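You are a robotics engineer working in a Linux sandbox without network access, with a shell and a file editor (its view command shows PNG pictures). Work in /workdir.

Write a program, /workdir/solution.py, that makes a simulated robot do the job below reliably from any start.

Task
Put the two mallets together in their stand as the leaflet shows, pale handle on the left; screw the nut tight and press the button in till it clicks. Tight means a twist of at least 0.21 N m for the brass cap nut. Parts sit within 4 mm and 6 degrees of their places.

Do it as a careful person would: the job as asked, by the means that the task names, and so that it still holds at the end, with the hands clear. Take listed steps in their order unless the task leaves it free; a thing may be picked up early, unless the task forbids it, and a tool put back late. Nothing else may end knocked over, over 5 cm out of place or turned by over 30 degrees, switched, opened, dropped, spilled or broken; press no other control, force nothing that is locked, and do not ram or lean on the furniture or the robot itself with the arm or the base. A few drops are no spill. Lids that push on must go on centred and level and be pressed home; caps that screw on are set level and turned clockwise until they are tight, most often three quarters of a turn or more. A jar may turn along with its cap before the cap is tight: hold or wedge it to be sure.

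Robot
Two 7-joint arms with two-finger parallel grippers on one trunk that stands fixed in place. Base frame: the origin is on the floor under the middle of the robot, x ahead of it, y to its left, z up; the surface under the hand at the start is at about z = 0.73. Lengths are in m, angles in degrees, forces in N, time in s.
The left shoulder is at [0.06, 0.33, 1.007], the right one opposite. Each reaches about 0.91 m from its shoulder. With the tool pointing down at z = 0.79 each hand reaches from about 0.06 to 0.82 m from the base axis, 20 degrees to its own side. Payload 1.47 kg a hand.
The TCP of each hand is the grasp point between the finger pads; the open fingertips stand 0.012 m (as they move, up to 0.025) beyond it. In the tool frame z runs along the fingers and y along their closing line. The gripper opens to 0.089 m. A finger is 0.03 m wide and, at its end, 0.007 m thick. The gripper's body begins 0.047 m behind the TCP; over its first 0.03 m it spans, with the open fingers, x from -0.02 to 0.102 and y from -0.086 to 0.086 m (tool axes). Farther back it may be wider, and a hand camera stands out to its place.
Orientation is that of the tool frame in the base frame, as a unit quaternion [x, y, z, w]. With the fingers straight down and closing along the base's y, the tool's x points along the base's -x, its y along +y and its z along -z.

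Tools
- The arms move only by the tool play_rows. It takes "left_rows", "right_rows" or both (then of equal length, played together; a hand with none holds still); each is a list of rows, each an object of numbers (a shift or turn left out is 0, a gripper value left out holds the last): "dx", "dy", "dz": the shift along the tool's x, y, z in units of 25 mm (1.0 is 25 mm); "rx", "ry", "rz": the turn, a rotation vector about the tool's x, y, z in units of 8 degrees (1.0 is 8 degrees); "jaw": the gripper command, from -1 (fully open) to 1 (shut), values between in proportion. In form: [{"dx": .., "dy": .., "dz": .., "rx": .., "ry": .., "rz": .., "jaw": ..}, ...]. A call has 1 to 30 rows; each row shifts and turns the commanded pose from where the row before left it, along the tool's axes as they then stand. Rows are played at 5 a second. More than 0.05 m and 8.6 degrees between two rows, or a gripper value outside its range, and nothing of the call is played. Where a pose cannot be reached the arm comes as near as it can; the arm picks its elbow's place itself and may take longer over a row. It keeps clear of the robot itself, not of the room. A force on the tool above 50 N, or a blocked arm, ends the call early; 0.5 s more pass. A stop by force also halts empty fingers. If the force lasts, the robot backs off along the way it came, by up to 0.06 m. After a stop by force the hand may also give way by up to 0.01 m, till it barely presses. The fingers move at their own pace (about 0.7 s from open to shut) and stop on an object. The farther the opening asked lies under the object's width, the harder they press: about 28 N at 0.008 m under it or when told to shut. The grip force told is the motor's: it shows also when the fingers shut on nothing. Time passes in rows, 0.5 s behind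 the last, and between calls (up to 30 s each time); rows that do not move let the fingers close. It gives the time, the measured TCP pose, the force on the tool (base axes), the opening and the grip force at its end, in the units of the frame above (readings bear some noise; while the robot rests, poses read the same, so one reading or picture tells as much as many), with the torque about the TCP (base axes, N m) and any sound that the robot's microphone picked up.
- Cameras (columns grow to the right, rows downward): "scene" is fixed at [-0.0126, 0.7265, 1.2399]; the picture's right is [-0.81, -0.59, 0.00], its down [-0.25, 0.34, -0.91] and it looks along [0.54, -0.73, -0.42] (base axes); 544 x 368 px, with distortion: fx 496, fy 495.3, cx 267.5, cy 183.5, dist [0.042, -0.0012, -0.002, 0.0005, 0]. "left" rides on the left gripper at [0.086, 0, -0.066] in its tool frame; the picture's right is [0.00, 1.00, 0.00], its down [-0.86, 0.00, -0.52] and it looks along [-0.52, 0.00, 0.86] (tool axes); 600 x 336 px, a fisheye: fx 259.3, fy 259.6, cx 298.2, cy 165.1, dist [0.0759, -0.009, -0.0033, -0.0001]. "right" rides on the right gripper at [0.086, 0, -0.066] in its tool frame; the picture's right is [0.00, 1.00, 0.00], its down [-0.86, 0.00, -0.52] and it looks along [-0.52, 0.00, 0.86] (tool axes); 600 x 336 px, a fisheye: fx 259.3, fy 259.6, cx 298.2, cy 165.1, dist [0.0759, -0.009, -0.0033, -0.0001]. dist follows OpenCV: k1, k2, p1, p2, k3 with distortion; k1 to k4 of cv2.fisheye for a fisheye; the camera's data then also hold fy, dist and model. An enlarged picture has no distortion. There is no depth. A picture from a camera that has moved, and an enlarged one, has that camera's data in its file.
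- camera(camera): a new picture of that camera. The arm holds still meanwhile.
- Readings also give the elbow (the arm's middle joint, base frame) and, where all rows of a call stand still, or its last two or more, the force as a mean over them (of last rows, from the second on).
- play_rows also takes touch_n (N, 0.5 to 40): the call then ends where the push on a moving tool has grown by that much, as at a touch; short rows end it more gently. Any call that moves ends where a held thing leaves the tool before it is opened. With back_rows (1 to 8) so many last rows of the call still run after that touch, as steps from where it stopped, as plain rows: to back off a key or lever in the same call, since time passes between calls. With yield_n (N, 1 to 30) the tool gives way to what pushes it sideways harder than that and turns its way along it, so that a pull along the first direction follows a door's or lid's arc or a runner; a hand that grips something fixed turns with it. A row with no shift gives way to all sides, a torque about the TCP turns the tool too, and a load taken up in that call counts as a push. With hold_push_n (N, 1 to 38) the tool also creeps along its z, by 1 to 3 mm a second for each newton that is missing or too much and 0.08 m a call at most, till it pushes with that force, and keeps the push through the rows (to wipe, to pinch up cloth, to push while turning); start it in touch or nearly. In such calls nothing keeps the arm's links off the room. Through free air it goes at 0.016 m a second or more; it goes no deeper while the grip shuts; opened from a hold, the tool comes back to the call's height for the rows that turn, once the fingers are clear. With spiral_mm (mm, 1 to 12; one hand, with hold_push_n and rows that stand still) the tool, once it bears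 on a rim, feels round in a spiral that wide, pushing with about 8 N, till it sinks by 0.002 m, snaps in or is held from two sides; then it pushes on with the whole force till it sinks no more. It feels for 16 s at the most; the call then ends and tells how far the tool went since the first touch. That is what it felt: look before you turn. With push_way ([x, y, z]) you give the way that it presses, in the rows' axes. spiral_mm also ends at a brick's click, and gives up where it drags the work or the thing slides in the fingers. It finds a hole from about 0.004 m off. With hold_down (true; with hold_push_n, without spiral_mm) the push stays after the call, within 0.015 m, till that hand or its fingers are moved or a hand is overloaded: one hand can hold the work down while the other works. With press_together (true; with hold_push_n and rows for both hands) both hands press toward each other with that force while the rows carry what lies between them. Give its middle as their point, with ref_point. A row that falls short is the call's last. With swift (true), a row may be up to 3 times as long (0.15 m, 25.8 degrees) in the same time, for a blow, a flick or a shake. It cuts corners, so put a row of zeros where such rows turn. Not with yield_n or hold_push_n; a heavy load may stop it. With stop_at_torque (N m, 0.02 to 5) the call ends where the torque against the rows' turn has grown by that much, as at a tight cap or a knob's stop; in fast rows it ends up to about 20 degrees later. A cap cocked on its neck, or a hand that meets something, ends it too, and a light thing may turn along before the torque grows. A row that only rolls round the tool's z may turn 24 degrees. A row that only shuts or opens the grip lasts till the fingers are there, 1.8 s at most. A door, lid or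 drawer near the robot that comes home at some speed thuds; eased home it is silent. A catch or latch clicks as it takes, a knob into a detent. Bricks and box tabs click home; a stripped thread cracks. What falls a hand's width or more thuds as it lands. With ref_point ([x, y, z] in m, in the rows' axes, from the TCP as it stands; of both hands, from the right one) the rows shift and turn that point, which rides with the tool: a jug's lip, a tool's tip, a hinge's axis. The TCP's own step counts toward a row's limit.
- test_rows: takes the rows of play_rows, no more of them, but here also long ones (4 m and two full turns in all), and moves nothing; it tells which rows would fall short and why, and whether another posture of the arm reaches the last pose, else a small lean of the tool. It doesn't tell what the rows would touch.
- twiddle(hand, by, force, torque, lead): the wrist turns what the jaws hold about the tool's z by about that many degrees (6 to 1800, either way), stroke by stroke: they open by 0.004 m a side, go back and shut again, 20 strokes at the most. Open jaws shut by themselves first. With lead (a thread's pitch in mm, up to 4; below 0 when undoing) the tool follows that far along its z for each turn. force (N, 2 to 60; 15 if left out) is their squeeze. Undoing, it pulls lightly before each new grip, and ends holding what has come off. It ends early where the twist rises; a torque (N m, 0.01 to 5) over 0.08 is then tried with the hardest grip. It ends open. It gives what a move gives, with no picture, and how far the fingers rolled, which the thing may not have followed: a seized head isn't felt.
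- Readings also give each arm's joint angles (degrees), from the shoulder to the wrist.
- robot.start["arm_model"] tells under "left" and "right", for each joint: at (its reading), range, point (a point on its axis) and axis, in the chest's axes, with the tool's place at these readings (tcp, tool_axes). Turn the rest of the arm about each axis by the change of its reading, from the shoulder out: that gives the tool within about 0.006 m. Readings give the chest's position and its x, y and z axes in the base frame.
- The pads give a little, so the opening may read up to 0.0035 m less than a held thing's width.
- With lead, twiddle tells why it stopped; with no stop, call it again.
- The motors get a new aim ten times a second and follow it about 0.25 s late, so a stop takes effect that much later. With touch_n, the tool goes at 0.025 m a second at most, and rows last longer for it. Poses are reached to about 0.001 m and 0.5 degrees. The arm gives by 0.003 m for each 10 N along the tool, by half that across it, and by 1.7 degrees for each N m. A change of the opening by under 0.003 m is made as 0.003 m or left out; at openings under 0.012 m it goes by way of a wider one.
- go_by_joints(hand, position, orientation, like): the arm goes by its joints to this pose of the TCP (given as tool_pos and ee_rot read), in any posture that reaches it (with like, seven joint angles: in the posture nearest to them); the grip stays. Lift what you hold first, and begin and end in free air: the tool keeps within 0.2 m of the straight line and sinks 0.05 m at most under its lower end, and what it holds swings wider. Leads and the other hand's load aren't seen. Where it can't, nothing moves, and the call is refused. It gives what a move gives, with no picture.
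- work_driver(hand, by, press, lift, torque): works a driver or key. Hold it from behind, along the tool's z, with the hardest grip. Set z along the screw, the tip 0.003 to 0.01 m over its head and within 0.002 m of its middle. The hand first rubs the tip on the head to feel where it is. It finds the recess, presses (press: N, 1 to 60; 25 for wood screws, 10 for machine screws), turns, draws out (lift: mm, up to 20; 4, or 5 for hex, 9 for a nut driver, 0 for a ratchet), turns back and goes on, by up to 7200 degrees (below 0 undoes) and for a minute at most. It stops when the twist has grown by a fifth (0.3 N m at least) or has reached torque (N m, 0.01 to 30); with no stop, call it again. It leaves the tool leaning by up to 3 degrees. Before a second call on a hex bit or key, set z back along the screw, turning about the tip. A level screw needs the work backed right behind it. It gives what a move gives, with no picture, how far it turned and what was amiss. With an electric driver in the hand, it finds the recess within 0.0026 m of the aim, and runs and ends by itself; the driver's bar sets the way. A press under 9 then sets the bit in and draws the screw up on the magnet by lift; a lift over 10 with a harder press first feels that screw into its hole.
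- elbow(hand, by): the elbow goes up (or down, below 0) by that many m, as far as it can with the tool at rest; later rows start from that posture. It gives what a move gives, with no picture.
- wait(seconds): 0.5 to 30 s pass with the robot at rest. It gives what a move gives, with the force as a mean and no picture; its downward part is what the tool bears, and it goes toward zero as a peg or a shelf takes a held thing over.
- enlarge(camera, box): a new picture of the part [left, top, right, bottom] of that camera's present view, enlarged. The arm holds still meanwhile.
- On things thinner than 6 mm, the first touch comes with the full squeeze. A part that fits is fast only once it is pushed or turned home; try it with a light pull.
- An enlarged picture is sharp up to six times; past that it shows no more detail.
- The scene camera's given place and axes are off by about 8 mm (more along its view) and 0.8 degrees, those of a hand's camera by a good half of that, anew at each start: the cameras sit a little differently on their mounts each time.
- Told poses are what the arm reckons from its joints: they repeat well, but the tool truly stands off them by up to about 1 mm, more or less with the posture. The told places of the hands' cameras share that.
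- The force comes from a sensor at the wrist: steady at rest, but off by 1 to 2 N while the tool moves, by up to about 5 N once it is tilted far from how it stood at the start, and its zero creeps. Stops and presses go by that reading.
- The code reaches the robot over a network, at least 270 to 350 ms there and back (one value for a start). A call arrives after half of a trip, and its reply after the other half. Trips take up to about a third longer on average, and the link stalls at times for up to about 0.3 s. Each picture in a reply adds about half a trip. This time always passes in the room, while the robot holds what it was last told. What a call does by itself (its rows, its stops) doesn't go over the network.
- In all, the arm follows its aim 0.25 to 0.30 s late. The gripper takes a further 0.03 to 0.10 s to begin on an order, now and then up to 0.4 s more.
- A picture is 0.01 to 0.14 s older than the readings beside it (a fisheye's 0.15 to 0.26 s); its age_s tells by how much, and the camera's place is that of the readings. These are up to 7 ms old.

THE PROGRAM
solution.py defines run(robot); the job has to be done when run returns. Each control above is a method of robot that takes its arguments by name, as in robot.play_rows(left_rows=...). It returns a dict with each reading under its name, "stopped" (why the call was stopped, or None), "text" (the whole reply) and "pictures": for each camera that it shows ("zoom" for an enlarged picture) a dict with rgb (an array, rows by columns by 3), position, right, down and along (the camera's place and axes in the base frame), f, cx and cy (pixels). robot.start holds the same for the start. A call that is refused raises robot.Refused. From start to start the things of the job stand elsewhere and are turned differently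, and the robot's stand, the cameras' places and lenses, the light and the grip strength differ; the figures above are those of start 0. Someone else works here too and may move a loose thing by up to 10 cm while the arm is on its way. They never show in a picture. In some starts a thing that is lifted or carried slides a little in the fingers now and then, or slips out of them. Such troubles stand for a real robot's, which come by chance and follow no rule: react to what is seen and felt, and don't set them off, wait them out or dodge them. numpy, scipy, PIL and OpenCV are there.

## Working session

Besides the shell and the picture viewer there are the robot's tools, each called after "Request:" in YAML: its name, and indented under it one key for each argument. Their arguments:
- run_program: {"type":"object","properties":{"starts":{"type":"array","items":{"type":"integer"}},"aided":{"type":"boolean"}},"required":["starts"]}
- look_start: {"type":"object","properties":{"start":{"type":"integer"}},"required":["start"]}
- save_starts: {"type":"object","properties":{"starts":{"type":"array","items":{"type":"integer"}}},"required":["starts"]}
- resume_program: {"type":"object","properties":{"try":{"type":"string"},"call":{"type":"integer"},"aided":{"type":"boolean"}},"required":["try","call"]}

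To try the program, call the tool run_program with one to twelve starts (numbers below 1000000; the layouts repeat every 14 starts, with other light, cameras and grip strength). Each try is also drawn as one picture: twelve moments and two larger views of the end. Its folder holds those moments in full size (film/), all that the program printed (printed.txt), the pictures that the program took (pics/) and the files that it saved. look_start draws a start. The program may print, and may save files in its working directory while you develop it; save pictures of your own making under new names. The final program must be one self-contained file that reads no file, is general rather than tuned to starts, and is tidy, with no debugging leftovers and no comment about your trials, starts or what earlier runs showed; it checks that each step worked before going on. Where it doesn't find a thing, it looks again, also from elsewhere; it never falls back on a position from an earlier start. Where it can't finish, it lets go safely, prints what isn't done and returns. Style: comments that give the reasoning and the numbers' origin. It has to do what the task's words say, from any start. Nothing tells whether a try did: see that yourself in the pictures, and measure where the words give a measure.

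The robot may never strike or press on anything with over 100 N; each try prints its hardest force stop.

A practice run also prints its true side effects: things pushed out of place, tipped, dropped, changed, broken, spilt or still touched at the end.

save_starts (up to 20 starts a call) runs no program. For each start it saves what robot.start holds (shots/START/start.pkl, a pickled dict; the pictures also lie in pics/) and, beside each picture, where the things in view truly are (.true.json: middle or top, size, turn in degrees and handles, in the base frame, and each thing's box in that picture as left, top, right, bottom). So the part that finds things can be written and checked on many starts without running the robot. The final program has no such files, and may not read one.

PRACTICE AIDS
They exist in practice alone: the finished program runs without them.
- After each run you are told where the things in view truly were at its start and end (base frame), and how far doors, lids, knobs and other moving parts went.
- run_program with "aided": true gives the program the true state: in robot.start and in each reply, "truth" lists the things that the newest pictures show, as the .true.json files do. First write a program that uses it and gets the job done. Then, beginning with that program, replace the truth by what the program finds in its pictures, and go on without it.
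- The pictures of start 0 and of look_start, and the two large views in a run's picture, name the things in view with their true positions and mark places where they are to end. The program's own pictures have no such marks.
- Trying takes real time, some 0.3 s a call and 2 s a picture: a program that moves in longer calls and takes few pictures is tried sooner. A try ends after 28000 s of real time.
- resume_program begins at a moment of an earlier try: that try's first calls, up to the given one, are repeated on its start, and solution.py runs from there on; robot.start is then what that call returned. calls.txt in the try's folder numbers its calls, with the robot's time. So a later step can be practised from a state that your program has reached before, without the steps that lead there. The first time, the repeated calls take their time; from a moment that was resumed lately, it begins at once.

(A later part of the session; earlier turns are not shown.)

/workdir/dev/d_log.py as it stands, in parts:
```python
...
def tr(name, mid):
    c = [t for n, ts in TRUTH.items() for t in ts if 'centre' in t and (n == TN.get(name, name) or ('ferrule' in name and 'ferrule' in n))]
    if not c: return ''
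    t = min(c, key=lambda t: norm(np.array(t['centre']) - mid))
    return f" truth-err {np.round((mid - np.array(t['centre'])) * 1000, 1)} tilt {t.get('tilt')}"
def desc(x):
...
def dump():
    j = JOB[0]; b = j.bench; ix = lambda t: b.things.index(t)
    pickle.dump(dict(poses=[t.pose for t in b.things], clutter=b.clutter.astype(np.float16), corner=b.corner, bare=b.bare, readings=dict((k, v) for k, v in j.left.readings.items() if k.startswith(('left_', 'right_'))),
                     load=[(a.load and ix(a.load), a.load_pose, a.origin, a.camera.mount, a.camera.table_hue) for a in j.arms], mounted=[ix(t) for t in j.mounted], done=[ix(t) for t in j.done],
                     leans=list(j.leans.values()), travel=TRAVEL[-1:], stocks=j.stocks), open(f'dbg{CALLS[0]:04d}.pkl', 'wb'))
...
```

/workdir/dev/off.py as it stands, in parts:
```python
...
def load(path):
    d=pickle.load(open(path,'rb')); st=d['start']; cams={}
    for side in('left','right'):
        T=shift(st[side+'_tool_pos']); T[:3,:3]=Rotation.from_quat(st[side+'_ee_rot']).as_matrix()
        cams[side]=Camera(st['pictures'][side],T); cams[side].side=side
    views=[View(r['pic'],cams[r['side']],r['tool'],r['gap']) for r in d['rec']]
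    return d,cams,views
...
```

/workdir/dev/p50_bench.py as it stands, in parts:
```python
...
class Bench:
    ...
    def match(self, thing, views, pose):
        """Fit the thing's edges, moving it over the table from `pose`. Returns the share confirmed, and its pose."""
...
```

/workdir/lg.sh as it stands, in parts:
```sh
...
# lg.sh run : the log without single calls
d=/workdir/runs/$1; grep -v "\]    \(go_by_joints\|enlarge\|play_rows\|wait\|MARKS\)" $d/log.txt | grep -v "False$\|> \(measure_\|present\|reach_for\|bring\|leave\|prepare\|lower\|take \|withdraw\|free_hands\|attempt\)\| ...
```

```bash
cd /workdir; for s in 31 32 33 34 35 36 37 38; do echo == $s; grep "LOAD\|STACK brown.*True\|< lower\|SETBACK" runs/032_start$s/log.txt | awk '/LOAD button/{f=1} f' | sed 's/np.float64//g; s/array//g; s/ cpu[0-9]*//; s/truth-err/err/; s/  */ /g' | cut -c1-190 | head -12; done
```

```text
== 31
[274 773s] LOAD button mark 1.17 (c0.41 e0.83) [-1.6 -0.1 1.4 0. -0.9 -0. ] 1 err [-1.3 0.5 -2. ] tilt 0
[275 773s] STACK brown handle True mark 1.39 (c0.85 e0.57) [ 0.1 0.6 -0.7 0.1 0.3 -0.1] [0.47 0. 0.57] [] lean [ 0.23 -0.11] err [ 0.1 1.4 -1.2] tilt 0
[279 783s] < lower -0.0016
[282 786s] STACK brown handle True mark 1.31 (c0.64 e0.67) [ 1.5 0.2 -0.6 0. -0.1 -0. ] [0.64 0. 0.51] [6.4] lean [-0.13 -0.04] err [ 0.5 1.2 -0.1] tilt 1
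[292 813s] STACK brown handle True mark 1.43 (c0.68 e0.75) [ 1.1 0.9 -1. 0.2 0. -0.1] [0.52 0. 0.48] [1.] lean [ 0. -0.17] err [ 0.5 0.5 -0.8] tilt 0
[303 838s] STACK brown handle True mark 1.50 (c0.77 e0.73) [ 2.4 -0.9 -0.8 -0.1 -0.4 -0.2] [0.59 0.79 0.49] [0.4] lean [-0.38 0.05] err [ 0.8 -0.7 -1.3] tilt 0
== 32
[269 752s] LOAD button mark 1.16 (c0.42 e0.81) [-0.6 -0.4 -0.3 -0.1 2.9 -0. ] 1 err [ 0.5 -0.3 -0.7] tilt 1
[270 752s] STACK brown handle True mark 1.45 (c0.86 e0.61) [ 0. 0.5 -1.2 0. 0.1 -0.6] [0.4 0. 0.61] [] lean [0.04 0.01] err [ 0.6 0.1 -1.6] tilt 0
[276 764s] < lower 0.0036
[279 767s] LOAD button mark 1.18 (c0.43 e0.82) [-0.2 0.1 0.1 -0.1 -0. -0. ] 1 err [ 0.1 0.1 -0.3] tilt 3
[280 767s] STACK brown handle True mark 1.44 (c0.89 e0.58) [-1.2 1. -1.1 0.1 0.2 -1.3] [0.37 0. 0.58] [] lean [ 0.19 -0.09] err [-0.2 0.4 -1.5] tilt 0
[284 776s] < lower 0.0038
[287 778s] LOAD button mark 1.16 (c0.42 e0.79) [ 0. -0.4 0.2 -0. 0.1 -0. ] 1 err [ 0.4 0.5 -0.8] tilt 3
[288 778s] STACK brown handle True mark 1.44 (c0.89 e0.58) [-1.2 0.8 -1.2 0. 0.1 -1.3] [0.33 0. 0.58] [] lean [ 0.09 -0. ] err [ 0.5 0.4 -1.6] tilt 0
[291 787s] < lower 0.0030
[294 790s] LOAD button mark 1.18 (c0.43 e0.81) [ 0.4 1.1 0.1 -0.1 -0.1 -0. ] 1 err [ 1. 0.2 -1.1] tilt 3
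[295 790s] STACK brown handle True mark 1.44 (c0.88 e0.59) [-1. 0.3 -1.2 0. 0.1 -1.3] [0.35 0. 0.59] [] lean [ 0.08 -0.02] err [-0.3 -0.2 -1.6] tilt 0
[300 800s] < lower 0.0036
== 33
[329 949s] LOAD button mark 1.17 (c0.48 e0.70) [-2.5 -0.2 1. 0.1 -1.4 0. ] 55 err [-2.6 0.9 -1.6] tilt 0
[330 949s] STACK brown handle True mark 1.39 (c0.86 e0.56) [-0.8 0.3 0.1 -0.2 -0.1 0.2] [0.39 0. 0.56] [] lean [-0.09 0.11] err [-1.3 0.7 -0.4] tilt 0
[335 962s] < lower 0.0036
[339 967s] LOAD button mark 1.14 (c0.49 e0.67) [ 0.8 0.6 -0.6 -0.2 0.6 -0. ] 55 err [-1.2 0.4 -0. ] tilt 0
[340 967s] STACK brown handle True mark 1.41 (c0.86 e0.58) [ 0.5 -0.1 0.1 -0.1 -0.2 0.4] [0.4 0. 0.58] [] lean [-0.19 0.07] err [-1.3 0.2 -0.3] tilt 0
[346 981s] < lower 0.0011
[349 984s] STACK brown handle True mark 1.37 (c0.68 e0.69) [-0.7 0.1 -0.1 -0.2 0.1 -0.1] [0.51 0. 0.46] [5.7] lean [0.06 0.15] err [-1. 0.7 -0.3] tilt 0
[362 1014s] STACK brown handle True mark 1.35 (c0.62 e0.74) [-0. 0.1 -0.3 -0. -0.2 -0.3] [0.56 0. 0.49] [0.9] lean [-0.2 -0.03] err [-1. 0.2 -0.4] tilt 0
[372 1036s] STACK brown handle True mark 1.44 (c0.73 e0.71) [ 2.2 -0.2 -1.3 0.1 -0.1 -0.5] [0.62 0.67 0.44] [0.4] lean [-0.16 -0.16] err [ 1.4 -0.5 -1.9] tilt 0
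== 34
[55 133s] LOAD button mark 1.28 (c0.57 e0.72) [-0.7 -0.9 0.8 -0.1 1.5 -0. ] 28 err [ 0.1 -0.7 -0.1] tilt 0
[61 142s] < lower -0.0070
[81 191s] LOAD pale handle mark 1.20 (c0.64 e0.57) [-0.7 -0.3 -1.2 0. 0.1 0.4] 55 err [ 0.1 1. -0. ] tilt 0
[88 204s] < lower 0.0008
[110 250s] LOAD brown handle mark 1.28 (c0.68 e0.60) [ 0.6 -0.2 -0.2 -0. -0.3 0.3] 55 err [-0.6 0.5 -0.2] tilt 0
[117 263s] < lower 0.0355
[121 272s] STACK brown handle True mark 1.22 (c0.64 e0.58) [ 0.1 0.9 0.4 0.1 -0.3 0. ] [0.58] [] lean [-0.3 -0.11] err [ 0.1 0.9 -0. ] tilt 0
[139 315s] LOAD first ferrule mark 1.48 (c0.65 e0.85) [-0.6 -0.8 0.2 -0. 0.7 -0. ] 1 err [ 0.2 -1. 0.4] tilt 1
[143 325s] < lower 0.0004
[156 350s] LOAD second ferrule mark 1.42 (c0.60 e0.83) [-0.1 0.3 -0.6 0.1 0.2 0. ] 1 err [ 0.7 -0.6 0.6] tilt 0
[157 350s] STACK brown handle True mark 1.47 (c0.82 e0.66) [-0.1 -0.8 0.8 -0. -0.1 0. ] [0.66] [] lean [-0.11 0.02] err [ 0.1 -0.6 0.4] tilt 0
[164 364s] < lower 0.0004
== 35
[57 141s] LOAD button mark 1.30 (c0.58 e0.72) [-1.3 0.1 0.3 -0.1 1.1 -0. ] 28 err [-0.8 0.2 -0.4] tilt 0
[60 148s] < lower -0.0065
[80 191s] LOAD pale handle mark 1.40 (c0.78 e0.63) [-0.7 0.1 -0.3 0. 0.2 0.2] 55 err [-0.9 -1.1 -1.3] tilt 0
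[87 204s] < lower 0.0343
[103 238s] < SETBACK take the brown handle slipped out of the fingers
[140 354s] LOAD brown handle mark 1.14 (c0.57 e0.56) [-3.2 0.1 -1.1 0. 1.4 0.3] 55 err [-1. -0.3 -1.9] tilt 2
[147 367s] < lower 0.0343
[151 376s] STACK brown handle True mark 1.30 (c0.71 e0.59) [-0.7 1.2 0.2 0.3 0.2 0. ] [0.59] [] lean [ 0.23 -0.36] err [-1.1 -0.1 -0.3] tilt 0
[165 420s] LOAD first ferrule mark 1.43 (c0.58 e0.87) [-2.8 -0.5 1.9 0. 0.8 0. ] 1 err [ 0.4 -0.5 0.1] tilt 0
[172 433s] < lower 0.0001
[185 457s] LOAD second ferrule mark 1.39 (c0.60 e0.80) [-0.1 -0.5 1.2 -0.3 -0. -0. ] 1 err [ 0.2 -1.1 -1. ] tilt 0
[186 457s] STACK brown handle True mark 1.41 (c0.84 e0.59) [-0.1 -0.7 0.1 -0.1 0.3 0. ] [0.59] [] lean [0.28 0.08] err [-0.4 -1.5 -0.4] tilt 0
== 36
[398 1128s] LOAD button mark 1.08 (c0.43 e0.68) [-0. 1.1 0. 0.2 1. -0. ] 55 err [-1.1 -0.3 -0.6] tilt 1
[399 1128s] STACK brown handle True mark 1.43 (c0.86 e0.59) [ 0.9 0.8 -0.2 0.1 -0.4 0.4] [0.41 0. 0.59] [] lean [-0.37 -0.18] err [-0.8 0.2 -0.7] tilt 0
[406 1144s] < lower 0.0031
[410 1148s] LOAD button mark 1.10 (c0.43 e0.70) [ 0.5 -0.1 0.8 0. 0.3 -0. ] 55 err [-0.6 0.3 -0.3] tilt 1
[411 1148s] STACK brown handle True mark 1.44 (c0.87 e0.59) [ 0.9 0.8 -0.2 0.1 -0.4 0.6] [0.42 0. 0.59] [] lean [-0.35 -0.16] err [-0.7 0.2 -0.6] tilt 0
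[414 1161s] < lower 0.0026
[418 1165s] LOAD button mark 1.14 (c0.45 e0.72) [-0.5 -0.6 -1.4 -0. 1.3 0. ] 28 err [ 0.1 -0. -0.5] tilt 1
[419 1165s] STACK brown handle True mark 1.43 (c0.87 e0.58) [ 0.7 0.5 -0.3 -0. -0.3 0.7] [0.42 0. 0.58] [] lean [-0.29 -0.04] err [ 0.2 0.2 -0.7] tilt 0
[426 1180s] < lower 0.0038
[430 1184s] LOAD button mark 1.08 (c0.42 e0.69) [ 0.2 0.4 0.9 0.1 -0.6 -0. ] 55 err [-0.6 -0.5 -0.5] tilt 2
[431 1184s] STACK brown handle True mark 1.43 (c0.87 e0.59) [ 0.1 1. -0.2 0.1 -0.2 0.7] [0.43 0. 0.59] [] lean [-0.2 -0.18] err [-0.2 -0.6 -0.7] tilt 0
[438 1201s] < lower 0.0025
== 37
[263 755s] LOAD button mark 1.00 (c0.35 e0.72) [-1.3 -0.1 0.7 0.4 0.3 0. ] 1 err [-0.1 0.1 -0.8] tilt 0
[264 755s] STACK brown handle True mark 1.41 (c0.86 e0.58) [-0.2 0.5 -0.6 0.3 -0.2 -0.2] [0.45 0. 0.58] [] lean [-0.2 -0.27] err [-0.1 -0.1 -0.9] tilt 0
[271 768s] < lower 0.0027
[275 773s] LOAD button mark 1.05 (c0.37 e0.73) [ 0.1 0.6 0.9 0.2 -1.2 0. ] 1 err [-1. -0. -1.8] tilt 1
[276 773s] STACK brown handle True mark 1.41 (c0.86 e0.57) [-0.1 0.3 -0.4 0.3 -0.1 -0.1] [0.5 0. 0.57] [] lean [-0.15 -0.27] err [ 0.1 0.7 -0.8] tilt 0
[282 784s] < lower 0.0016
[285 786s] STACK brown handle True mark 1.30 (c0.58 e0.73) [-0.2 0.2 -1.1 0.2 0. -0.1] [0.57 0. 0.49] [11.] lean [-0. -0.11] err [ 0.4 -0.1 -0.9] tilt 1
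[296 817s] STACK brown handle True mark 1.36 (c0.64 e0.73) [ 0. 0.2 -1.1 0.2 -0. 0. ] [0.49 0. 0.48] [1.] lean [-0.06 -0.17] err [ 0.5 -0.2 -1. ] tilt 1
[306 842s] STACK brown handle True mark 1.36 (c0.70 e0.66) [ 1.6 -1. -0.6 -0.2 -0.4 -0.3] [0.5 0.55 0.5 ] [0.4] lean [-0.43 0.2 ] err [ 1. -0.4 -1.1] tilt 1
== 38
[238 726s] LOAD button mark 1.12 (c0.34 e0.91) [-0.5 0.4 -0.3 0. 2.3 -0. ] 1 err [-0.4 -0.3 -0.1] tilt 0
[239 726s] STACK brown handle True mark 1.43 (c0.84 e0.61) [ 0.2 0.3 -0.6 0.3 -0.3 0.2] [0.47 0. 0.61] [] lean [-0.37 -0.3 ] err [-0.2 -0.7 -1. ] tilt 0
[246 738s] < lower 0.0034
[249 740s] LOAD button mark 1.12 (c0.34 e0.92) [ 0.7 -0.5 0.1 0.1 0.2 0. ] 1 err [ 0.5 -0.1 0.1] tilt 2
[250 740s] STACK brown handle True mark 1.38 (c0.83 e0.57) [-0.8 -0. -0.7 0.2 -0.1 0.1] [0.45 0. 0.57] [] lean [-0.13 -0.15] err [-0.5 -0.7 -1.1] tilt 0
[257 753s] < lower 0.0052
[260 755s] LOAD button mark 1.18 (c0.37 e0.93) [-0.9 0.3 -0. -0. 0.2 -0. ] 1 err [-0.1 -0.5 -0.3] tilt 2
[261 755s] STACK brown handle True mark 1.38 (c0.84 e0.57) [-0.8 -0.7 -0.6 0.2 -0.2 -0.3] [0.43 0. 0.57] [] lean [-0.23 -0.19] err [-0.8 -0.4 -1. ] tilt 0
[268 768s] < lower 0.0041
[271 771s] LOAD button mark 1.15 (c0.36 e0.93) [0.3 0.3 0.4 0.1 0.1 0. ] 1 err [-0. -0.4 -0.5] tilt 2
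[272 771s] STACK brown handle True mark 1.37 (c0.84 e0.56) [-0.5 -0.4 -0.6 0.2 -0.2 -0.6] [0.42 0. 0.56] [] lean [-0.25 -0.21] err [-0.6 -0.2 -1. ] tilt 0
[275 779s] < lower 0.0027
```

```bash
cd /workdir/dev; cat p60_plan.py; grep -n "button" p50_bench.py
```

```text
# ---------------------------------------------------------------------------
# Choosing grasps. Costs are in one rough unit: 1 is a slight drawback, AWKWARD is worth a detour.
# ---------------------------------------------------------------------------
EVERY_YAW = np.arange(0, 360, 15)
CLEARANCE = 2 * MM      # of the fingertips over what a part stands on: twice the error of the told poses
OPENING = 14 * MM       # beyond a part's width, on the way to it and from it
HOVER = 12 * MM         # of a part's foot over what it is to go on
AWKWARD = 5.5

Plan = namedtuple("Plan", "cost arm grasp way posture")


def tip_corners(gap):
    return np.array([(x, y, fingertip(gap)) for x in (-PAD, PAD) for y in (-gap / 2 - 7 * MM, gap / 2 + 7 * MM)])


def lift_over(tool, height):
    """How far the tool has to rise for its fingertips to be at that height."""
    return max(height - apply(tool, tip_corners(30 * MM))[:, 2].min(), 0)


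def alike_yaws(part, pose):
    """The turns about the vertical after which the part looks the same."""
    return (0, 180) if part.period else (0,) if part.turns_matter(pose) else EVERY_YAW


class Seat:
    """A place for a part, with its `pose` there.

    The part meets its host `rise` above that, and is first held aside so that the `host`'s tip shows. The
    fingers stay above the part's height `floor`, and leave by way of the height `top`. Where it has to be
    `exact`, slanted holds are not good enough."""

    def __init__(self, part, pose, rise=0.0, host=None, floor=None, top=0.0, exact=False, coaxial=False):
        heights = apply(pose, part.shape.hull)[:, 2]
        self.part, self.pose, self.rise, self.host, self.exact, self.coaxial = part, pose, rise, host, exact, coaxial
        self.floor, self.top = heights.min() if floor is None else pose[2, 3] + floor, max(heights.max(), top)
        self.goals = np.array([yawed(pose, part.shape.middle, yaw) for yaw in alike_yaws(part, pose)])

    def ways(self, grasp):
        """For each yaw the tool's poses: looking, over the seat, half way down, at the seat, and clear again."""
        tools = self.goals @ grasp
        ways = np.repeat(tools[:, None], 5, 1)
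        ways[..., 2, 3] += np.r_[np.array([1, 1, 0.5, 0]) * (self.rise + HOVER), lift_over(tools[0], self.top + 5 * MM)]
        if self.host is not None:
            # What lies toward the camera's side of the load is not hidden by the fingers. Go back from there
            # until the load does not hide it either, with 8 mm to spare.
            ahead = unit((tools[:, :3, 0] + tools[:, :3, 2] * np.sign(tools[:, 2:3, 0])) * [1, 1, 0])
            asides = self.part.shape.hull[:, 0].max() + np.arange(22, 100, 10) * MM
            hidden = blocked(self.host + np.outer(asides - 19 * MM, ahead[0]), apply(ways[0, 0], EYE),
                             self.part.shape, ways[0, 0] @ inv(grasp), 0)
            # A glimpse through the load's bore does not count.
            ways[:, 0, :3, 3] -= (asides[hidden].max(initial=asides[0] - 10 * MM) + 10 * MM) * ahead
        return ways


class Spot(Seat):
    """A place on the table, where a part let go as in `lie` comes to rest as in `rest`. It is planned 6 mm
    high: where the fingertips reach the table first, the part drops that little."""

    def __init__(self, part, place, lie, rest):
        super().__init__(part, place @ resting(part.shape, lie, 6 * MM))
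        self.floor, self.rest = TABLE, place @ resting(part.shape, rest)


def grasps(part, start, floor, seat):
    """Grasps (cost, the tool in the part's frame) with which the part can be taken from `start`, where the
    fingers have to stay above the height `floor`, and be put at the seat."""
    ups = np.array([start[2, :3], seat.pose[2, :3]])
    floors = np.array([floor - start[2, 3], seat.floor - seat.pose[2, 3]]) + CLEARANCE
    tip, (skin, berths) = fingertip(part.width), hand_skin(round(part.width / MM) + 1)
    corners = np.vstack([tip_corners(part.width), tip_corners(part.width + OPENING)])
    # Where the middle of the hold may lie between the pads.
    spots = np.array([(x, 0, z) for x in np.arange(-14, 15) * MM for z in tip - np.arange(-2, 32) * MM])
    found = []
    # The pads give enough to turn a nut with the tool a few degrees off its axis; each degree adds 4 mm of reach.
    pitches = (0, 2, 4, 6) if seat.coaxial else range(-60, 181, 15)
    for (frame, half, slanted), pitch, roll in itertools.product(part.holds, pitches, (0, 180)):
        R = (frame @ leaning(0, pitch) @ turn(Z, roll))[:3, :3]
        tilts, askew = np.array([angle(-R[:, 2], up) for up in ups]), np.abs(ups @ R[:, 1])
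        if slanted:
            possible = not seat.exact and 0.1 < askew[0] and askew.max() < 0.55
        else:
            # Negative pitches would only repeat the others, turned by half a turn.
            possible = pitch >= 0 and askew.max() < 0.3
        if not possible or tilts[0] > 70 or tilts[1] > 92 or (seat.coaxial and tilts[1] > 12):
            continue
        # A grip is the better, the more of the hold lies well inside the pads, which are 36 mm long.
        bearing = grid(np.zeros(3), half, 2 * MM).reshape(-1, 3)[:, [0, 2, 1]] @ frame[:3, :3].T @ R
        x, _, z = np.moveaxis(spots[:, None] + bearing, -1, 0)
        hold = np.clip(np.min([PAD - np.abs(x), tip - z, z - tip + 36 * MM], 0) / (8 * MM), 0, 1).mean(1)
        origins = frame[:3, 3] - spots @ R.T
        hold[(origins @ ups.T + (corners @ R.T @ ups.T).min(0) < floors).any(1)] = -1
        if seat.coaxial:
            hold[np.abs(spots[:, 0]) > 0.5 * MM] = -1
        # With the camera underneath, the pictures are taken at a grazing angle.
        cost = 2 * max(0, -(ups @ R[:, 0]).min()) + (tilts[0] / 50) ** 2 + 1.5 * slanted + 2 * askew[0]
        cost += seat.coaxial * pitch ** 2 / 4
        # Where room is short, a grip near one edge of the pads may still be possible.
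        chosen = {}
        for side in (0, 1, -1):
            liking = hold - 2 * np.abs(spots[:, 0]) + 2 * spots[:, 2] + side * 30 * spots[:, 0]
            while hold[i := liking.argmax()] > 0.12 and liking[i] > -1 and i not in chosen:
                grasp = shift(origins[i])
                grasp[:3, :3] = R
                if min((apply(T @ grasp, skin)[:, 2] - berths).min() for T in (start, seat.pose)) < TABLE:
                    break
                if (part.shape.distance(apply(grasp, skin)) > 1.5 * berths - 0.5 * MM).all():
                    chosen[i] = (cost + 3 * (1 - hold[i]) + 0.8 * abs(side), grasp)
                else:
                    # The part would touch the hand itself: try 4 mm nearer the tips.
                    liking[spots[:, 2] < spots[i, 2] + 4 * MM] = -2
        found += chosen.values()
    return sorted(found, key=lambda f: f[0])


def best_way(arm, ways, gap, extra=0.0, ignore=(), beside=None):
    """The way that suits the arm best and leaves the hand room: (cost, index, posture at its start)."""
    q, costs = arm.postures(ways, beside)
    costs = costs + extra
    alive = np.flatnonzero(np.isfinite(costs))
    if len(alive):
        room = arm.hand_room(ways[alive].reshape(-1, 4, 4), gap, ignore=ignore).reshape(len(alive), -1).min(1)
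        costs[alive] = np.where(room < 0, np.inf, costs[alive] + 2 * (1 - room))
    return costs.min(), costs.argmin(), q[costs.argmin()]


def best_placing(arm, seat, grasp, extra=0.0, beside=None):
    """As best_way, for a seat; the load needs room too where it is held aside."""
    part, ways = seat.part, seat.ways(grasp)
    free = arm.bench.room(apply(ways[:, 0] @ inv(grasp), part.shape.hull), 0, [part]) >= 0
    return best_way(arm, ways, part.width + OPENING, np.where(free, extra, np.inf), [part], beside)


def takings(arms, start, seat):
    """Plans to take the seat's part from the pose `start`, with grasps that suit the seat, the best grasps first."""
    bench, part = arms[0].bench, seat.part
    points = apply(start, part.shape.hull)
    holder = bench.holder(points)
    # The fingers' height over the block is seen to by grasps().
    ignore = [part, holder] if holder is bench.block else [part]
    for (cost, grasp), arm in itertools.product(grasps(part, start, points[:, 2].min() if holder else TABLE, seat), arms):
        # The fingers come straight down, from so high that the camera has the whole part in view.
        tools = np.array([yawed(start, part.shape.middle, yaw) @ grasp for yaw in alike_yaws(part, start)])
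        ways = np.repeat(tools[:, None], 4, 1)
        ways[..., 2, 3] += np.array([1, 0.6, 0.3, 0]) * max(60 * MM, lift_over(tools[0], points[:, 2].max() + 25 * MM))
        taking, i, posture = best_way(arm, ways, part.width + OPENING, ignore=ignore)
        if np.isfinite(taking):
            yield Plan(cost + taking, arm, grasp, ways[i], posture)


def best_plan(plans, seat, enough=6):
    """The best of the first few plans that also get the part to the seat; one of infinite cost if none does."""
    whole = (plan._replace(cost=plan.cost + best_placing(plan.arm, seat, plan.grasp)[0]) for plan in plans)
    return min(itertools.islice((plan for plan in whole if np.isfinite(plan.cost)), enough),
               key=lambda plan: plan.cost, default=Plan(np.inf, None, None, None, None))


def free_spots(bench, arms, part, count=4):
    """Bare places on the table, the roomiest and the handiest for both arms first."""
    cells = grid(bench.MIDDLE, bench.HALF, bench.CELL)
    room = bench.clearance(cells + 10 * MM * Z, [part])
    bare = ndimage.distance_transform_edt(np.pad(bench.bare, 1))[1:-1, 1:-1] * bench.CELL
    # A tool that points straight down reaches 0.7 m from the shoulder; near the stand or behind it, it is hemmed in.
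    reach = np.max([np.linalg.norm((cells - arm.chain.points[0])[..., :2], axis=2) for arm in arms], 0)
    cost = (2 * np.maximum(part.shape.radius + 0.05 - np.minimum(room, bare), 0) + np.maximum(reach - 0.62, 0)
            + np.maximum(0.1 - bench.stand.distance(cells), 0) + 0.3 * (cells[..., 0] > bench.stand.middle[0]))
    # What topples or rolls should have 0.1 m to go to the table's edge.
    cost += 1.5 * np.maximum(bench.front() + 0.1 - cells[..., 0], 0)
    cost[np.minimum(room, bare) < part.shape.radius + 12 * MM] = np.inf
    spots = []
    while len(spots) < count and np.isfinite(cost.min()):
        spots.append(cells[np.unravel_index(cost.argmin(), cost.shape)] * [1, 1, 0])
        cost[np.linalg.norm((cells - spots[-1])[..., :2], axis=2) < 0.05] = np.inf
    return spots
85:        self.button = Part("button", BUTTON, (13, 22), 27.8, [0, 55, 90, 180], [(105, 90)])
86:        self.parts = [self.pale, self.brown, *self.ferrules, self.head, self.nut, self.cross, self.button]
```

```bash
cd /workdir; grep -n "take button" runs/032_start3[1-8]/log.txt | sed 's/np.float64//g; s/array//g' | cut -c1-170; sed -n '/^\[268 /,/^\[285 /p' runs/032_start32/log.txt | sed 's/np.float64//g; s/array//g; s/ cpu[0-9]*//; s/  */ /g' | cut -c1-260
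```

```text
runs/032_start31/log.txt:456:[263 745s cpu188] > take button plan(1.79 right tilt 0 at [ 0.  -0.  34.7])
runs/032_start32/log.txt:442:[251 709s cpu178] > take button plan(3.26 left tilt 15 at [-10.5  -0.   36.1])
runs/032_start32/log.txt:593:[330 869s cpu249] > take button plan(3.29 left tilt 15 at [-11.5  -0.   36.1])
runs/032_start32/log.txt:738:[403 1040s cpu319] > take button plan(3.16 left tilt 15 at [-11.5  -0.   36.1])
runs/032_start32/log.txt:893:[486 1224s cpu396] > take button plan(2.95 left tilt 15 at [-11.5  -0.   36.1])
runs/032_start32/log.txt:1049:[569 1415s cpu478] > take button plan(2.98 left tilt 15 at [-11.5  -0.   36.1])
runs/032_start32/log.txt:1198:[645 1593s cpu558] > take button plan(2.87 left tilt 15 at [-11.5  -0.   36.1])
runs/032_start32/log.txt:1340:[715 1764s cpu637] > take button plan(2.89 left tilt 15 at [-11.5  -0.   36.1])
runs/032_start32/log.txt:1516:[809 1995s cpu724] > take button plan(2.74 left tilt 15 at [-10.5  -0.   36.1])
runs/032_start32/log.txt:1669:[890 2162s cpu797] > take button plan(2.88 left tilt 15 at [-11.5  -0.   36.1])
runs/032_start33/log.txt:587:[314 914s cpu250] > take button plan(2.32 right tilt 0 at [ 0.  -0.  34.7])
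runs/032_start34/log.txt:79:[39 80s cpu72] > take button plan(1.69 right tilt 0 at [ 8.   0.  30.7])
runs/032_start34/log.txt:487:[281 755s cpu199] > take button plan(2.17 right tilt 15 at [-10.5  -0.   36.1])
runs/032_start35/log.txt:82:[42 87s cpu71] > take button plan(2.00 right tilt 0 at [ 8.  -0.  30.7])
runs/032_start35/log.txt:524:[293 842s cpu232] > take button plan(1.71 left tilt 0 at [ 0.  -0.  34.7])
runs/032_start35/log.txt:680:[377 1009s cpu301] > take button plan(1.72 left tilt 0 at [-0.   0.  34.7])
runs/032_start36/log.txt:710:[381 1087s cpu361] > take button plan(1.72 left tilt 0 at [ 0.  -0.  34.7])
runs/032_start36/log.txt:872:[471 1276s cpu449] > take button plan(1.73 left tilt 0 at [-0.   0.  34.7])
runs/032_start36/log.txt:991:[531 1436s cpu527] > take button plan(5.69 left tilt 60 at [ 3.2  0.  13.5])
runs/032_start36/log.txt:1030:[556 1515s cpu538] > take button plan(4.46 right tilt 0 at [25.5  0.  17.2])
runs/032_start36/log.txt:1098:[588 1595s cpu600] > take button plan(2.81 right tilt 30 at [-18.8  -0.   34.4])
runs/032_start36/log.txt:1167:[621 1700s cpu661] > take button plan(2.51 right tilt 20 at [-26.9  -0.   21.8])
runs/032_start37/log.txt:445:[252 724s cpu181] > take button plan(1.61 right tilt 0 at [ 0.  -0.  34.7])
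runs/032_start38/log.txt:410:[226 693s cpu183] > take button plan(2.13 right tilt 15 at [-10.5  -0.   36.1])
runs/032_start38/log.txt:563:[306 856s cpu257] > take button plan(2.10 right tilt 15 at [-11.5  -0.   36.1])
runs/032_start38/log.txt:711:[382 1029s cpu327] > take button plan(2.11 right tilt 15 at [-11.5  -0.   36.1])
runs/032_start38/log.txt:865:[463 1211s cpu408] > take button plan(2.11 right tilt 15 at [-11.5  -0.   36.1])
runs/032_start38/log.txt:1016:[541 1397s cpu491] > take button plan(2.11 right tilt 15 at [-11.5  -0.   36.1])
[268 752s] go_by_joints left {} [0.6011 0.0849 0.9675] (([ 22., 14., 0., 104., 8., 49., -27.]),) F [0.3, -0.8, 0.0] M [0.15, 0.04, 0.0] gap 0.0277 28.4 
[268 752s] > measure_load left
[269 752s] enlarge left {'box': [254, 179, 354, 279]}
[269 752s] LOAD button mark 1.16 (c0.42 e0.81) [-0.6 -0.4 -0.3 -0.1 2.9 -0. ] 1 truth-err [ 0.5 -0.3 -0.7] tilt 1
[269 752s] < present [0.6252 0.0597 0.9116]
[269 752s] > measure_stack left brown handle
[270 752s] enlarge left {'box': [212, 38, 398, 224]}
[270 752s] STACK brown handle True mark 1.45 (c0.86 e0.61) [ 0. 0.5 -1.2 0. 0.1 -0.6] [0.4 0. 0.61] [] lean [0.04 0.01] truth-err [ 0.6 0.1 -1.6] tilt 0
[270 752s] > lower left [0.6256 0.0601 0.9104] 0.0100 0.0070
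[271 758s] play_rows left {'left_rows': 2} [0.6273 0.0582 0.9672] F [0.6, -0.6, 0.1] M [0.13, 0.07, -0.03] gap 0.0277 27.5 
[272 759s] play_rows left {'left_rows': 1} [0.6271 0.0587 0.9581] F [0.6, -0.7, 0.2] M [0.14, 0.08, -0.03] gap 0.0277 27.9 
[273 760s] play_rows left {'left_rows': 1} [0.6268 0.0581 0.9579] F [0.7, -0.6, -0.1] M [0.13, 0.09, -0.02] gap 0.0277 27.8 
[274 761s] play_rows left {'left_rows': 1} [0.6277 0.0582 0.9575] F [0.6, -0.6, -0.2] M [0.13, 0.07, -0.02] gap 0.0277 27.9 
[275 762s] play_rows left {'left_rows': 1} [0.6268 0.0585 0.9582] F [0.5, -0.6, -0.4] M [0.13, 0.06, -0.02] gap 0.0277 27.8 
[276 764s] play_rows left {'left_rows': 4, 'touch_n': 4} [0.6272 0.0578 0.9516] F [0.6, -0.7, 0.2] M [0.15, 0.06, -0.02] gap 0.0277 27.9 stopped in row 4 (left hand): the force on the tool changed by as much as was asked; the commanded pose now li 
[276 764s] < lower 0.0036
[277 765s] play_rows left {'left_rows': 1} [0.6269 0.058 0.9662] F [0.7, -0.4, -0.2] M [0.09, 0.09, -0.03] gap 0.0277 28.4 
[277 765s] > present left seat(button [0.6256 0.0601 0.9104])
[278 767s] go_by_joints left {} [0.6016 0.0842 0.966 ] (([ 22., 16., 1., 101., 6., 52., -26.]),) F [0.6, -0.6, -0.1] M [0.12, 0.08, -0.01] gap 0.0277 27.9 
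[278 767s] > measure_load left
[279 767s] enlarge left {'box': [253, 180, 353, 280]}
[279 767s] LOAD button mark 1.18 (c0.43 e0.82) [-0.2 0.1 0.1 -0.1 -0. -0. ] 1 truth-err [ 0.1 0.1 -0.3] tilt 3
[279 767s] < present [0.6256 0.0601 0.9104]
[279 767s] > measure_stack left brown handle
[280 767s] enlarge left {'box': [211, 33, 400, 221]}
[280 767s] STACK brown handle True mark 1.44 (c0.89 e0.58) [-1.2 1. -1.1 0.1 0.2 -1.3] [0.37 0. 0.58] [] lean [ 0.19 -0.09] truth-err [-0.2 0.4 -1.5] tilt 0
[280 767s] > lower left [0.6249 0.0604 0.9105] 0.0100 0.0070
[281 772s] play_rows left {'left_rows': 2} [0.6272 0.0575 0.9661] F [0.6, -0.9, 0.4] M [0.18, 0.09, -0.03] gap 0.0277 28.0 
[282 773s] play_rows left {'left_rows': 1} [0.6262 0.059 0.9578] F [0.5, -0.6, -0.2] M [0.13, 0.07, -0.01] gap 0.0277 27.9 
[283 774s] play_rows left {'left_rows': 1} [0.6261 0.058 0.9585] F [0.5, -0.6, -0.2] M [0.13, 0.06, -0.01] gap 0.0277 28.2 
[284 776s] play_rows left {'left_rows': 4, 'touch_n': 4} [0.6263 0.0583 0.9521] F [0.7, -0.6, 0.1] M [0.11, 0.07, -0.03] gap 0.0277 27.7 stopped in row 4 (left hand): the force on the tool changed by as much as was asked; the commanded pose now li 
[284 776s] < lower 0.0038
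[285 777s] play_rows left {'left_rows': 1} [0.6259 0.0586 0.9662] F [0.8, -0.5, -0.2] M [0.11, 0.11, -0.03] gap 0.0277 28.0 
```

```bash
cd /workdir/dev; cat off.py; cat t42.py; ls /workdir/runs | tail -50 | tr '\n' ' '; df -h /workdir | tail -1
```

```text
# offline harness: rebuild the survey of a recorded run
import sys,glob,pickle,time; sys.path.insert(0,'/workdir'); sys.path.insert(0,'/workdir/dev')
import numpy as np
ns={}
exec(''.join(open(f).read() for f in sorted(glob.glob('/workdir/dev/p[0-9][0-9]_*.py'))),ns)
globals().update({k:v for k,v in ns.items() if not k.startswith('__')})
from lay import layout
from montage import montage
np.set_printoptions(precision=4, suppress=True, linewidth=170)
def load(path):
    d=pickle.load(open(path,'rb')); st=d['start']; cams={}
    for side in('left','right'):
        T=shift(st[side+'_tool_pos']); T[:3,:3]=Rotation.from_quat(st[side+'_ee_rot']).as_matrix()
        cams[side]=Camera(st['pictures'][side],T); cams[side].side=side
    views=[View(r['pic'],cams[r['side']],r['tool'],r['gap']) for r in d['rec']]
    return d,cams,views
def survey(L):
    d,cams,views=load(glob.glob(f'/workdir/runs/01[45]_start{L}/rec.pkl')[0]); b=Bench()
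    learn_table_hue(views[0]); learn_table_hue(views[5])
    b.find(b.stand,views[:2],turns=np.arange(-30,31,6))
    Ts=[b.calibrate(cams['left'],views[2:5]+views[1:2]),b.calibrate(cams['right'],views[7:10]+views[6:7])]
    for v in views: v.take_mount()
    b.stand.pose=blend(*Ts,.5)
    return d,cams,views,b
def cached(L):
    import os
    f=f'/workdir/dev/cache/{L}.pkl'
    if not os.path.exists(f):
        d,cams,views,b=survey(L); pickle.dump(({k:(c.mount,c.table_hue) for k,c in cams.items()},b.stand.pose),open(f,'wb')); return d,cams,views,b
    d,cams,views=load(glob.glob(f'/workdir/runs/01[45]_start{L}/rec.pkl')[0]); b=Bench(); m,b.stand.pose=pickle.load(open(f,'rb'))
    for k,c in cams.items(): c.mount,c.table_hue=m[k]
    for v in views: v.take_mount()
    return d,cams,views,b
NAMES={'pale studded handle':'pale','brown bored handle':'brown','dark tapered head':'head','pale cross head':'cross','brass cap nut':'nut','dark wooden button':'button','fittings block':'block'}
def draw(view,things,col=(0,255,0)):
    im=np.ascontiguousarray(view.smooth[...,::-1].astype(np.uint8))
    for t in things:
        if t.pose is None: continue
        p,_=t.shape.edges(apply(inv(t.pose),view.eye),2.5/view.scale(t.middle)); P=apply(t.pose,p); P=P[view.sees(P,[])]
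        for u in np.round(view.project(P)).astype(int):
            if 0<=u[0]<im.shape[1] and 0<=u[1]<im.shape[0]: im[u[1],u[0]]=col
    return im
def replay(run):
    """views of a logged run, with the mounts and hues that were in force"""
    d=pickle.load(open(f"/workdir/runs/{run}/rec.pkl",'rb')); st=d['start']; views=[]
    for r in d['rec']:
        side=r['side']; T=shift(st[side+'_tool_pos']); T[:3,:3]=Rotation.from_quat(st[side+'_ee_rot']).as_matrix()
        c=Camera(st['pictures'][side],T); c.side=side; c.mount=r['mount']; c.table_hue=r['hue'] if r['hue'] is not None else next(q['hue'] for q in d['rec'] if q['side']==side and q['hue'] is not None)
        v=View(r['pic'],c,r['tool'],r['gap']); v.rec=r; v.call=r['call']; views.append(v)
    return views
def bench_at(view):
    b=Bench()
    for t in b.things:
        if t.name!='cradle': t.pose=view.rec['poses'][t.name]
    return b
def stuffmap(v):
    cols=dict(table=(60,110,60),card=(200,200,200),black=(30,30,30),dark=(120,0,120),brown=(0,60,200),pale=(150,255,255),brass=(255,160,0))
    return np.clip(sum(v.made_of(k)[...,None]*np.array(c) for k,c in cols.items()),0,255).astype(np.uint8)
def job_at(run, call, mounted=None):
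    V=[v for v in replay(run) if v.call<=call]; v=V[-1]; st=pickle.load(open(f"/workdir/runs/{run}/rec.pkl",'rb'))['start']
    class R: start=st
    job=Job(R); b=job.bench
    for t in b.things:
        if t.name!='cradle': t.pose=v.rec['poses'][t.name]
    job.mounted={s.part for s in job.steps if s.part.pose is not None and norm((s.part.pose-job.straight(s.handle,s.home))[:3,3])<0.015}
    job.done=set(job.mounted)
    return job,b,V

def job_dbg(run, call):
    d=pickle.load(open(f'/workdir/runs/{run}/dbg{call:04d}.pkl','rb')); st=pickle.load(open(f'/workdir/runs/{run}/rec.pkl','rb'))['start']
    class R: start=st
    job=Job(R); b=job.bench; T=b.things
    for t,p in zip(T,d['poses']): t.pose=p
    b.clutter,b.corner,b.bare=d['clutter'].astype(float),d['corner'],d['bare']; job.left.readings.update(d['readings'])
    for a,(l,lp,o,m,h) in zip(job.arms,d['load']): a.load,a.load_pose,a.origin,a.camera.mount,a.camera.table_hue=l and T[l],lp,o,m,h
    job.mounted={T[i] for i in d['mounted']}; job.done={T[i] for i in d['done']}; job.leans=dict(zip(job.leans,d['leans'])); job.stocks=d['stocks']
    return job,b,d
def setq(a,q):
    T=a.chain.forward(q[None])[0][0]; a.readings[a.side+'_joint angles']=np.degrees(q); a.readings[a.side+'_tool_pos']=T[:3,3]; a.readings[a.side+'_ee_rot']=Rotation.from_matrix(T[:3,:3]).as_quat()
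from off import *
job,b,d=job_dbg('031_start30',404); a=job.right; seat=job.seat(job.steps[6]); w=seat.ways(inv(a.load_pose)); print(w[:,0,:3,3]-w[:,1,:3,3])
015_start3 015_start4 015_start5 015_start6 015_start7 015_start8 015_start9 016_start10 016_start12 017_start0 018_start0 019_start0 020_start0 020_start12 021_start1 021_start12 022_start1 023_start1 024_start2 024_start3 024_start4 024_start5 025_start0 025_start10 025_start11 025_start13 025_start6 025_start7 025_start8 025_start9 026_start14 026_start15 026_start16 026_start17 026_start18 026_start20 029_start28 029_start30 030_start30 031_start30 032_start31 032_start32 032_start33 032_start34 032_start35 032_start36 032_start37 032_start38 033_start35 034_start32 /dev/vda        252G  8.0G   74G  10% /
```

```bash
cd /workdir/dev; cat > t43.py <<'E'
# first load pictures after each take: prior, tight and free fit against the truth
from off import *
import os,re
TN = {'pale handle': 'pale studded handle', 'brown handle': 'brown bored handle', 'dark head': 'dark tapered head', 'cross head': 'pale cross head', 'cap nut': 'brass cap nut', 'button': 'dark wooden button'}
out=[]
for run in sorted(os.listdir('/workdir/runs')):
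    if run[:3] not in ('024','025','029','032','021'): continue
    log=open(f'/workdir/runs/{run}/log.txt').read().split('\n')
    calls=[];fresh=False
    for l in log:
        if '> take ' in l and 'take_stock' not in l: fresh=l.split('plan(')[-1]
        m=re.match(r'\[(\d+) .*\]    LOAD',l)
        if m and fresh: calls.append((int(m.group(1)),fresh)); fresh=False
    d=pickle.load(open(f"/workdir/runs/{run}/rec.pkl",'rb')); st=d['start']
    for c,pl in calls:
        r=next(r for r in d['rec'] if r['call']==c)
        out.append((run,c,pl,r,{k:st[k] for k in (r['side']+'_tool_pos',r['side']+'_ee_rot')},st['pictures'][r['side']]))
pickle.dump(out,open('cache/loads.pkl','wb')); print(len(out))
print([ {k:v for k,v in t.items() if k!='box'} for t in out[-1][3]['truth']['dark wooden button']])
E
OMP_NUM_THREADS=1 timeout 560 python3 t43.py
```

```text
225
[{'name': 'dark wooden button', 'centre': [0.546, 0.042, 0.942], 'size': [0.027, 0.027, 0.025], 'yaw': -167.0, 'tilt': 1, 'foot_top_z': [0.929, 0.955]}]
```

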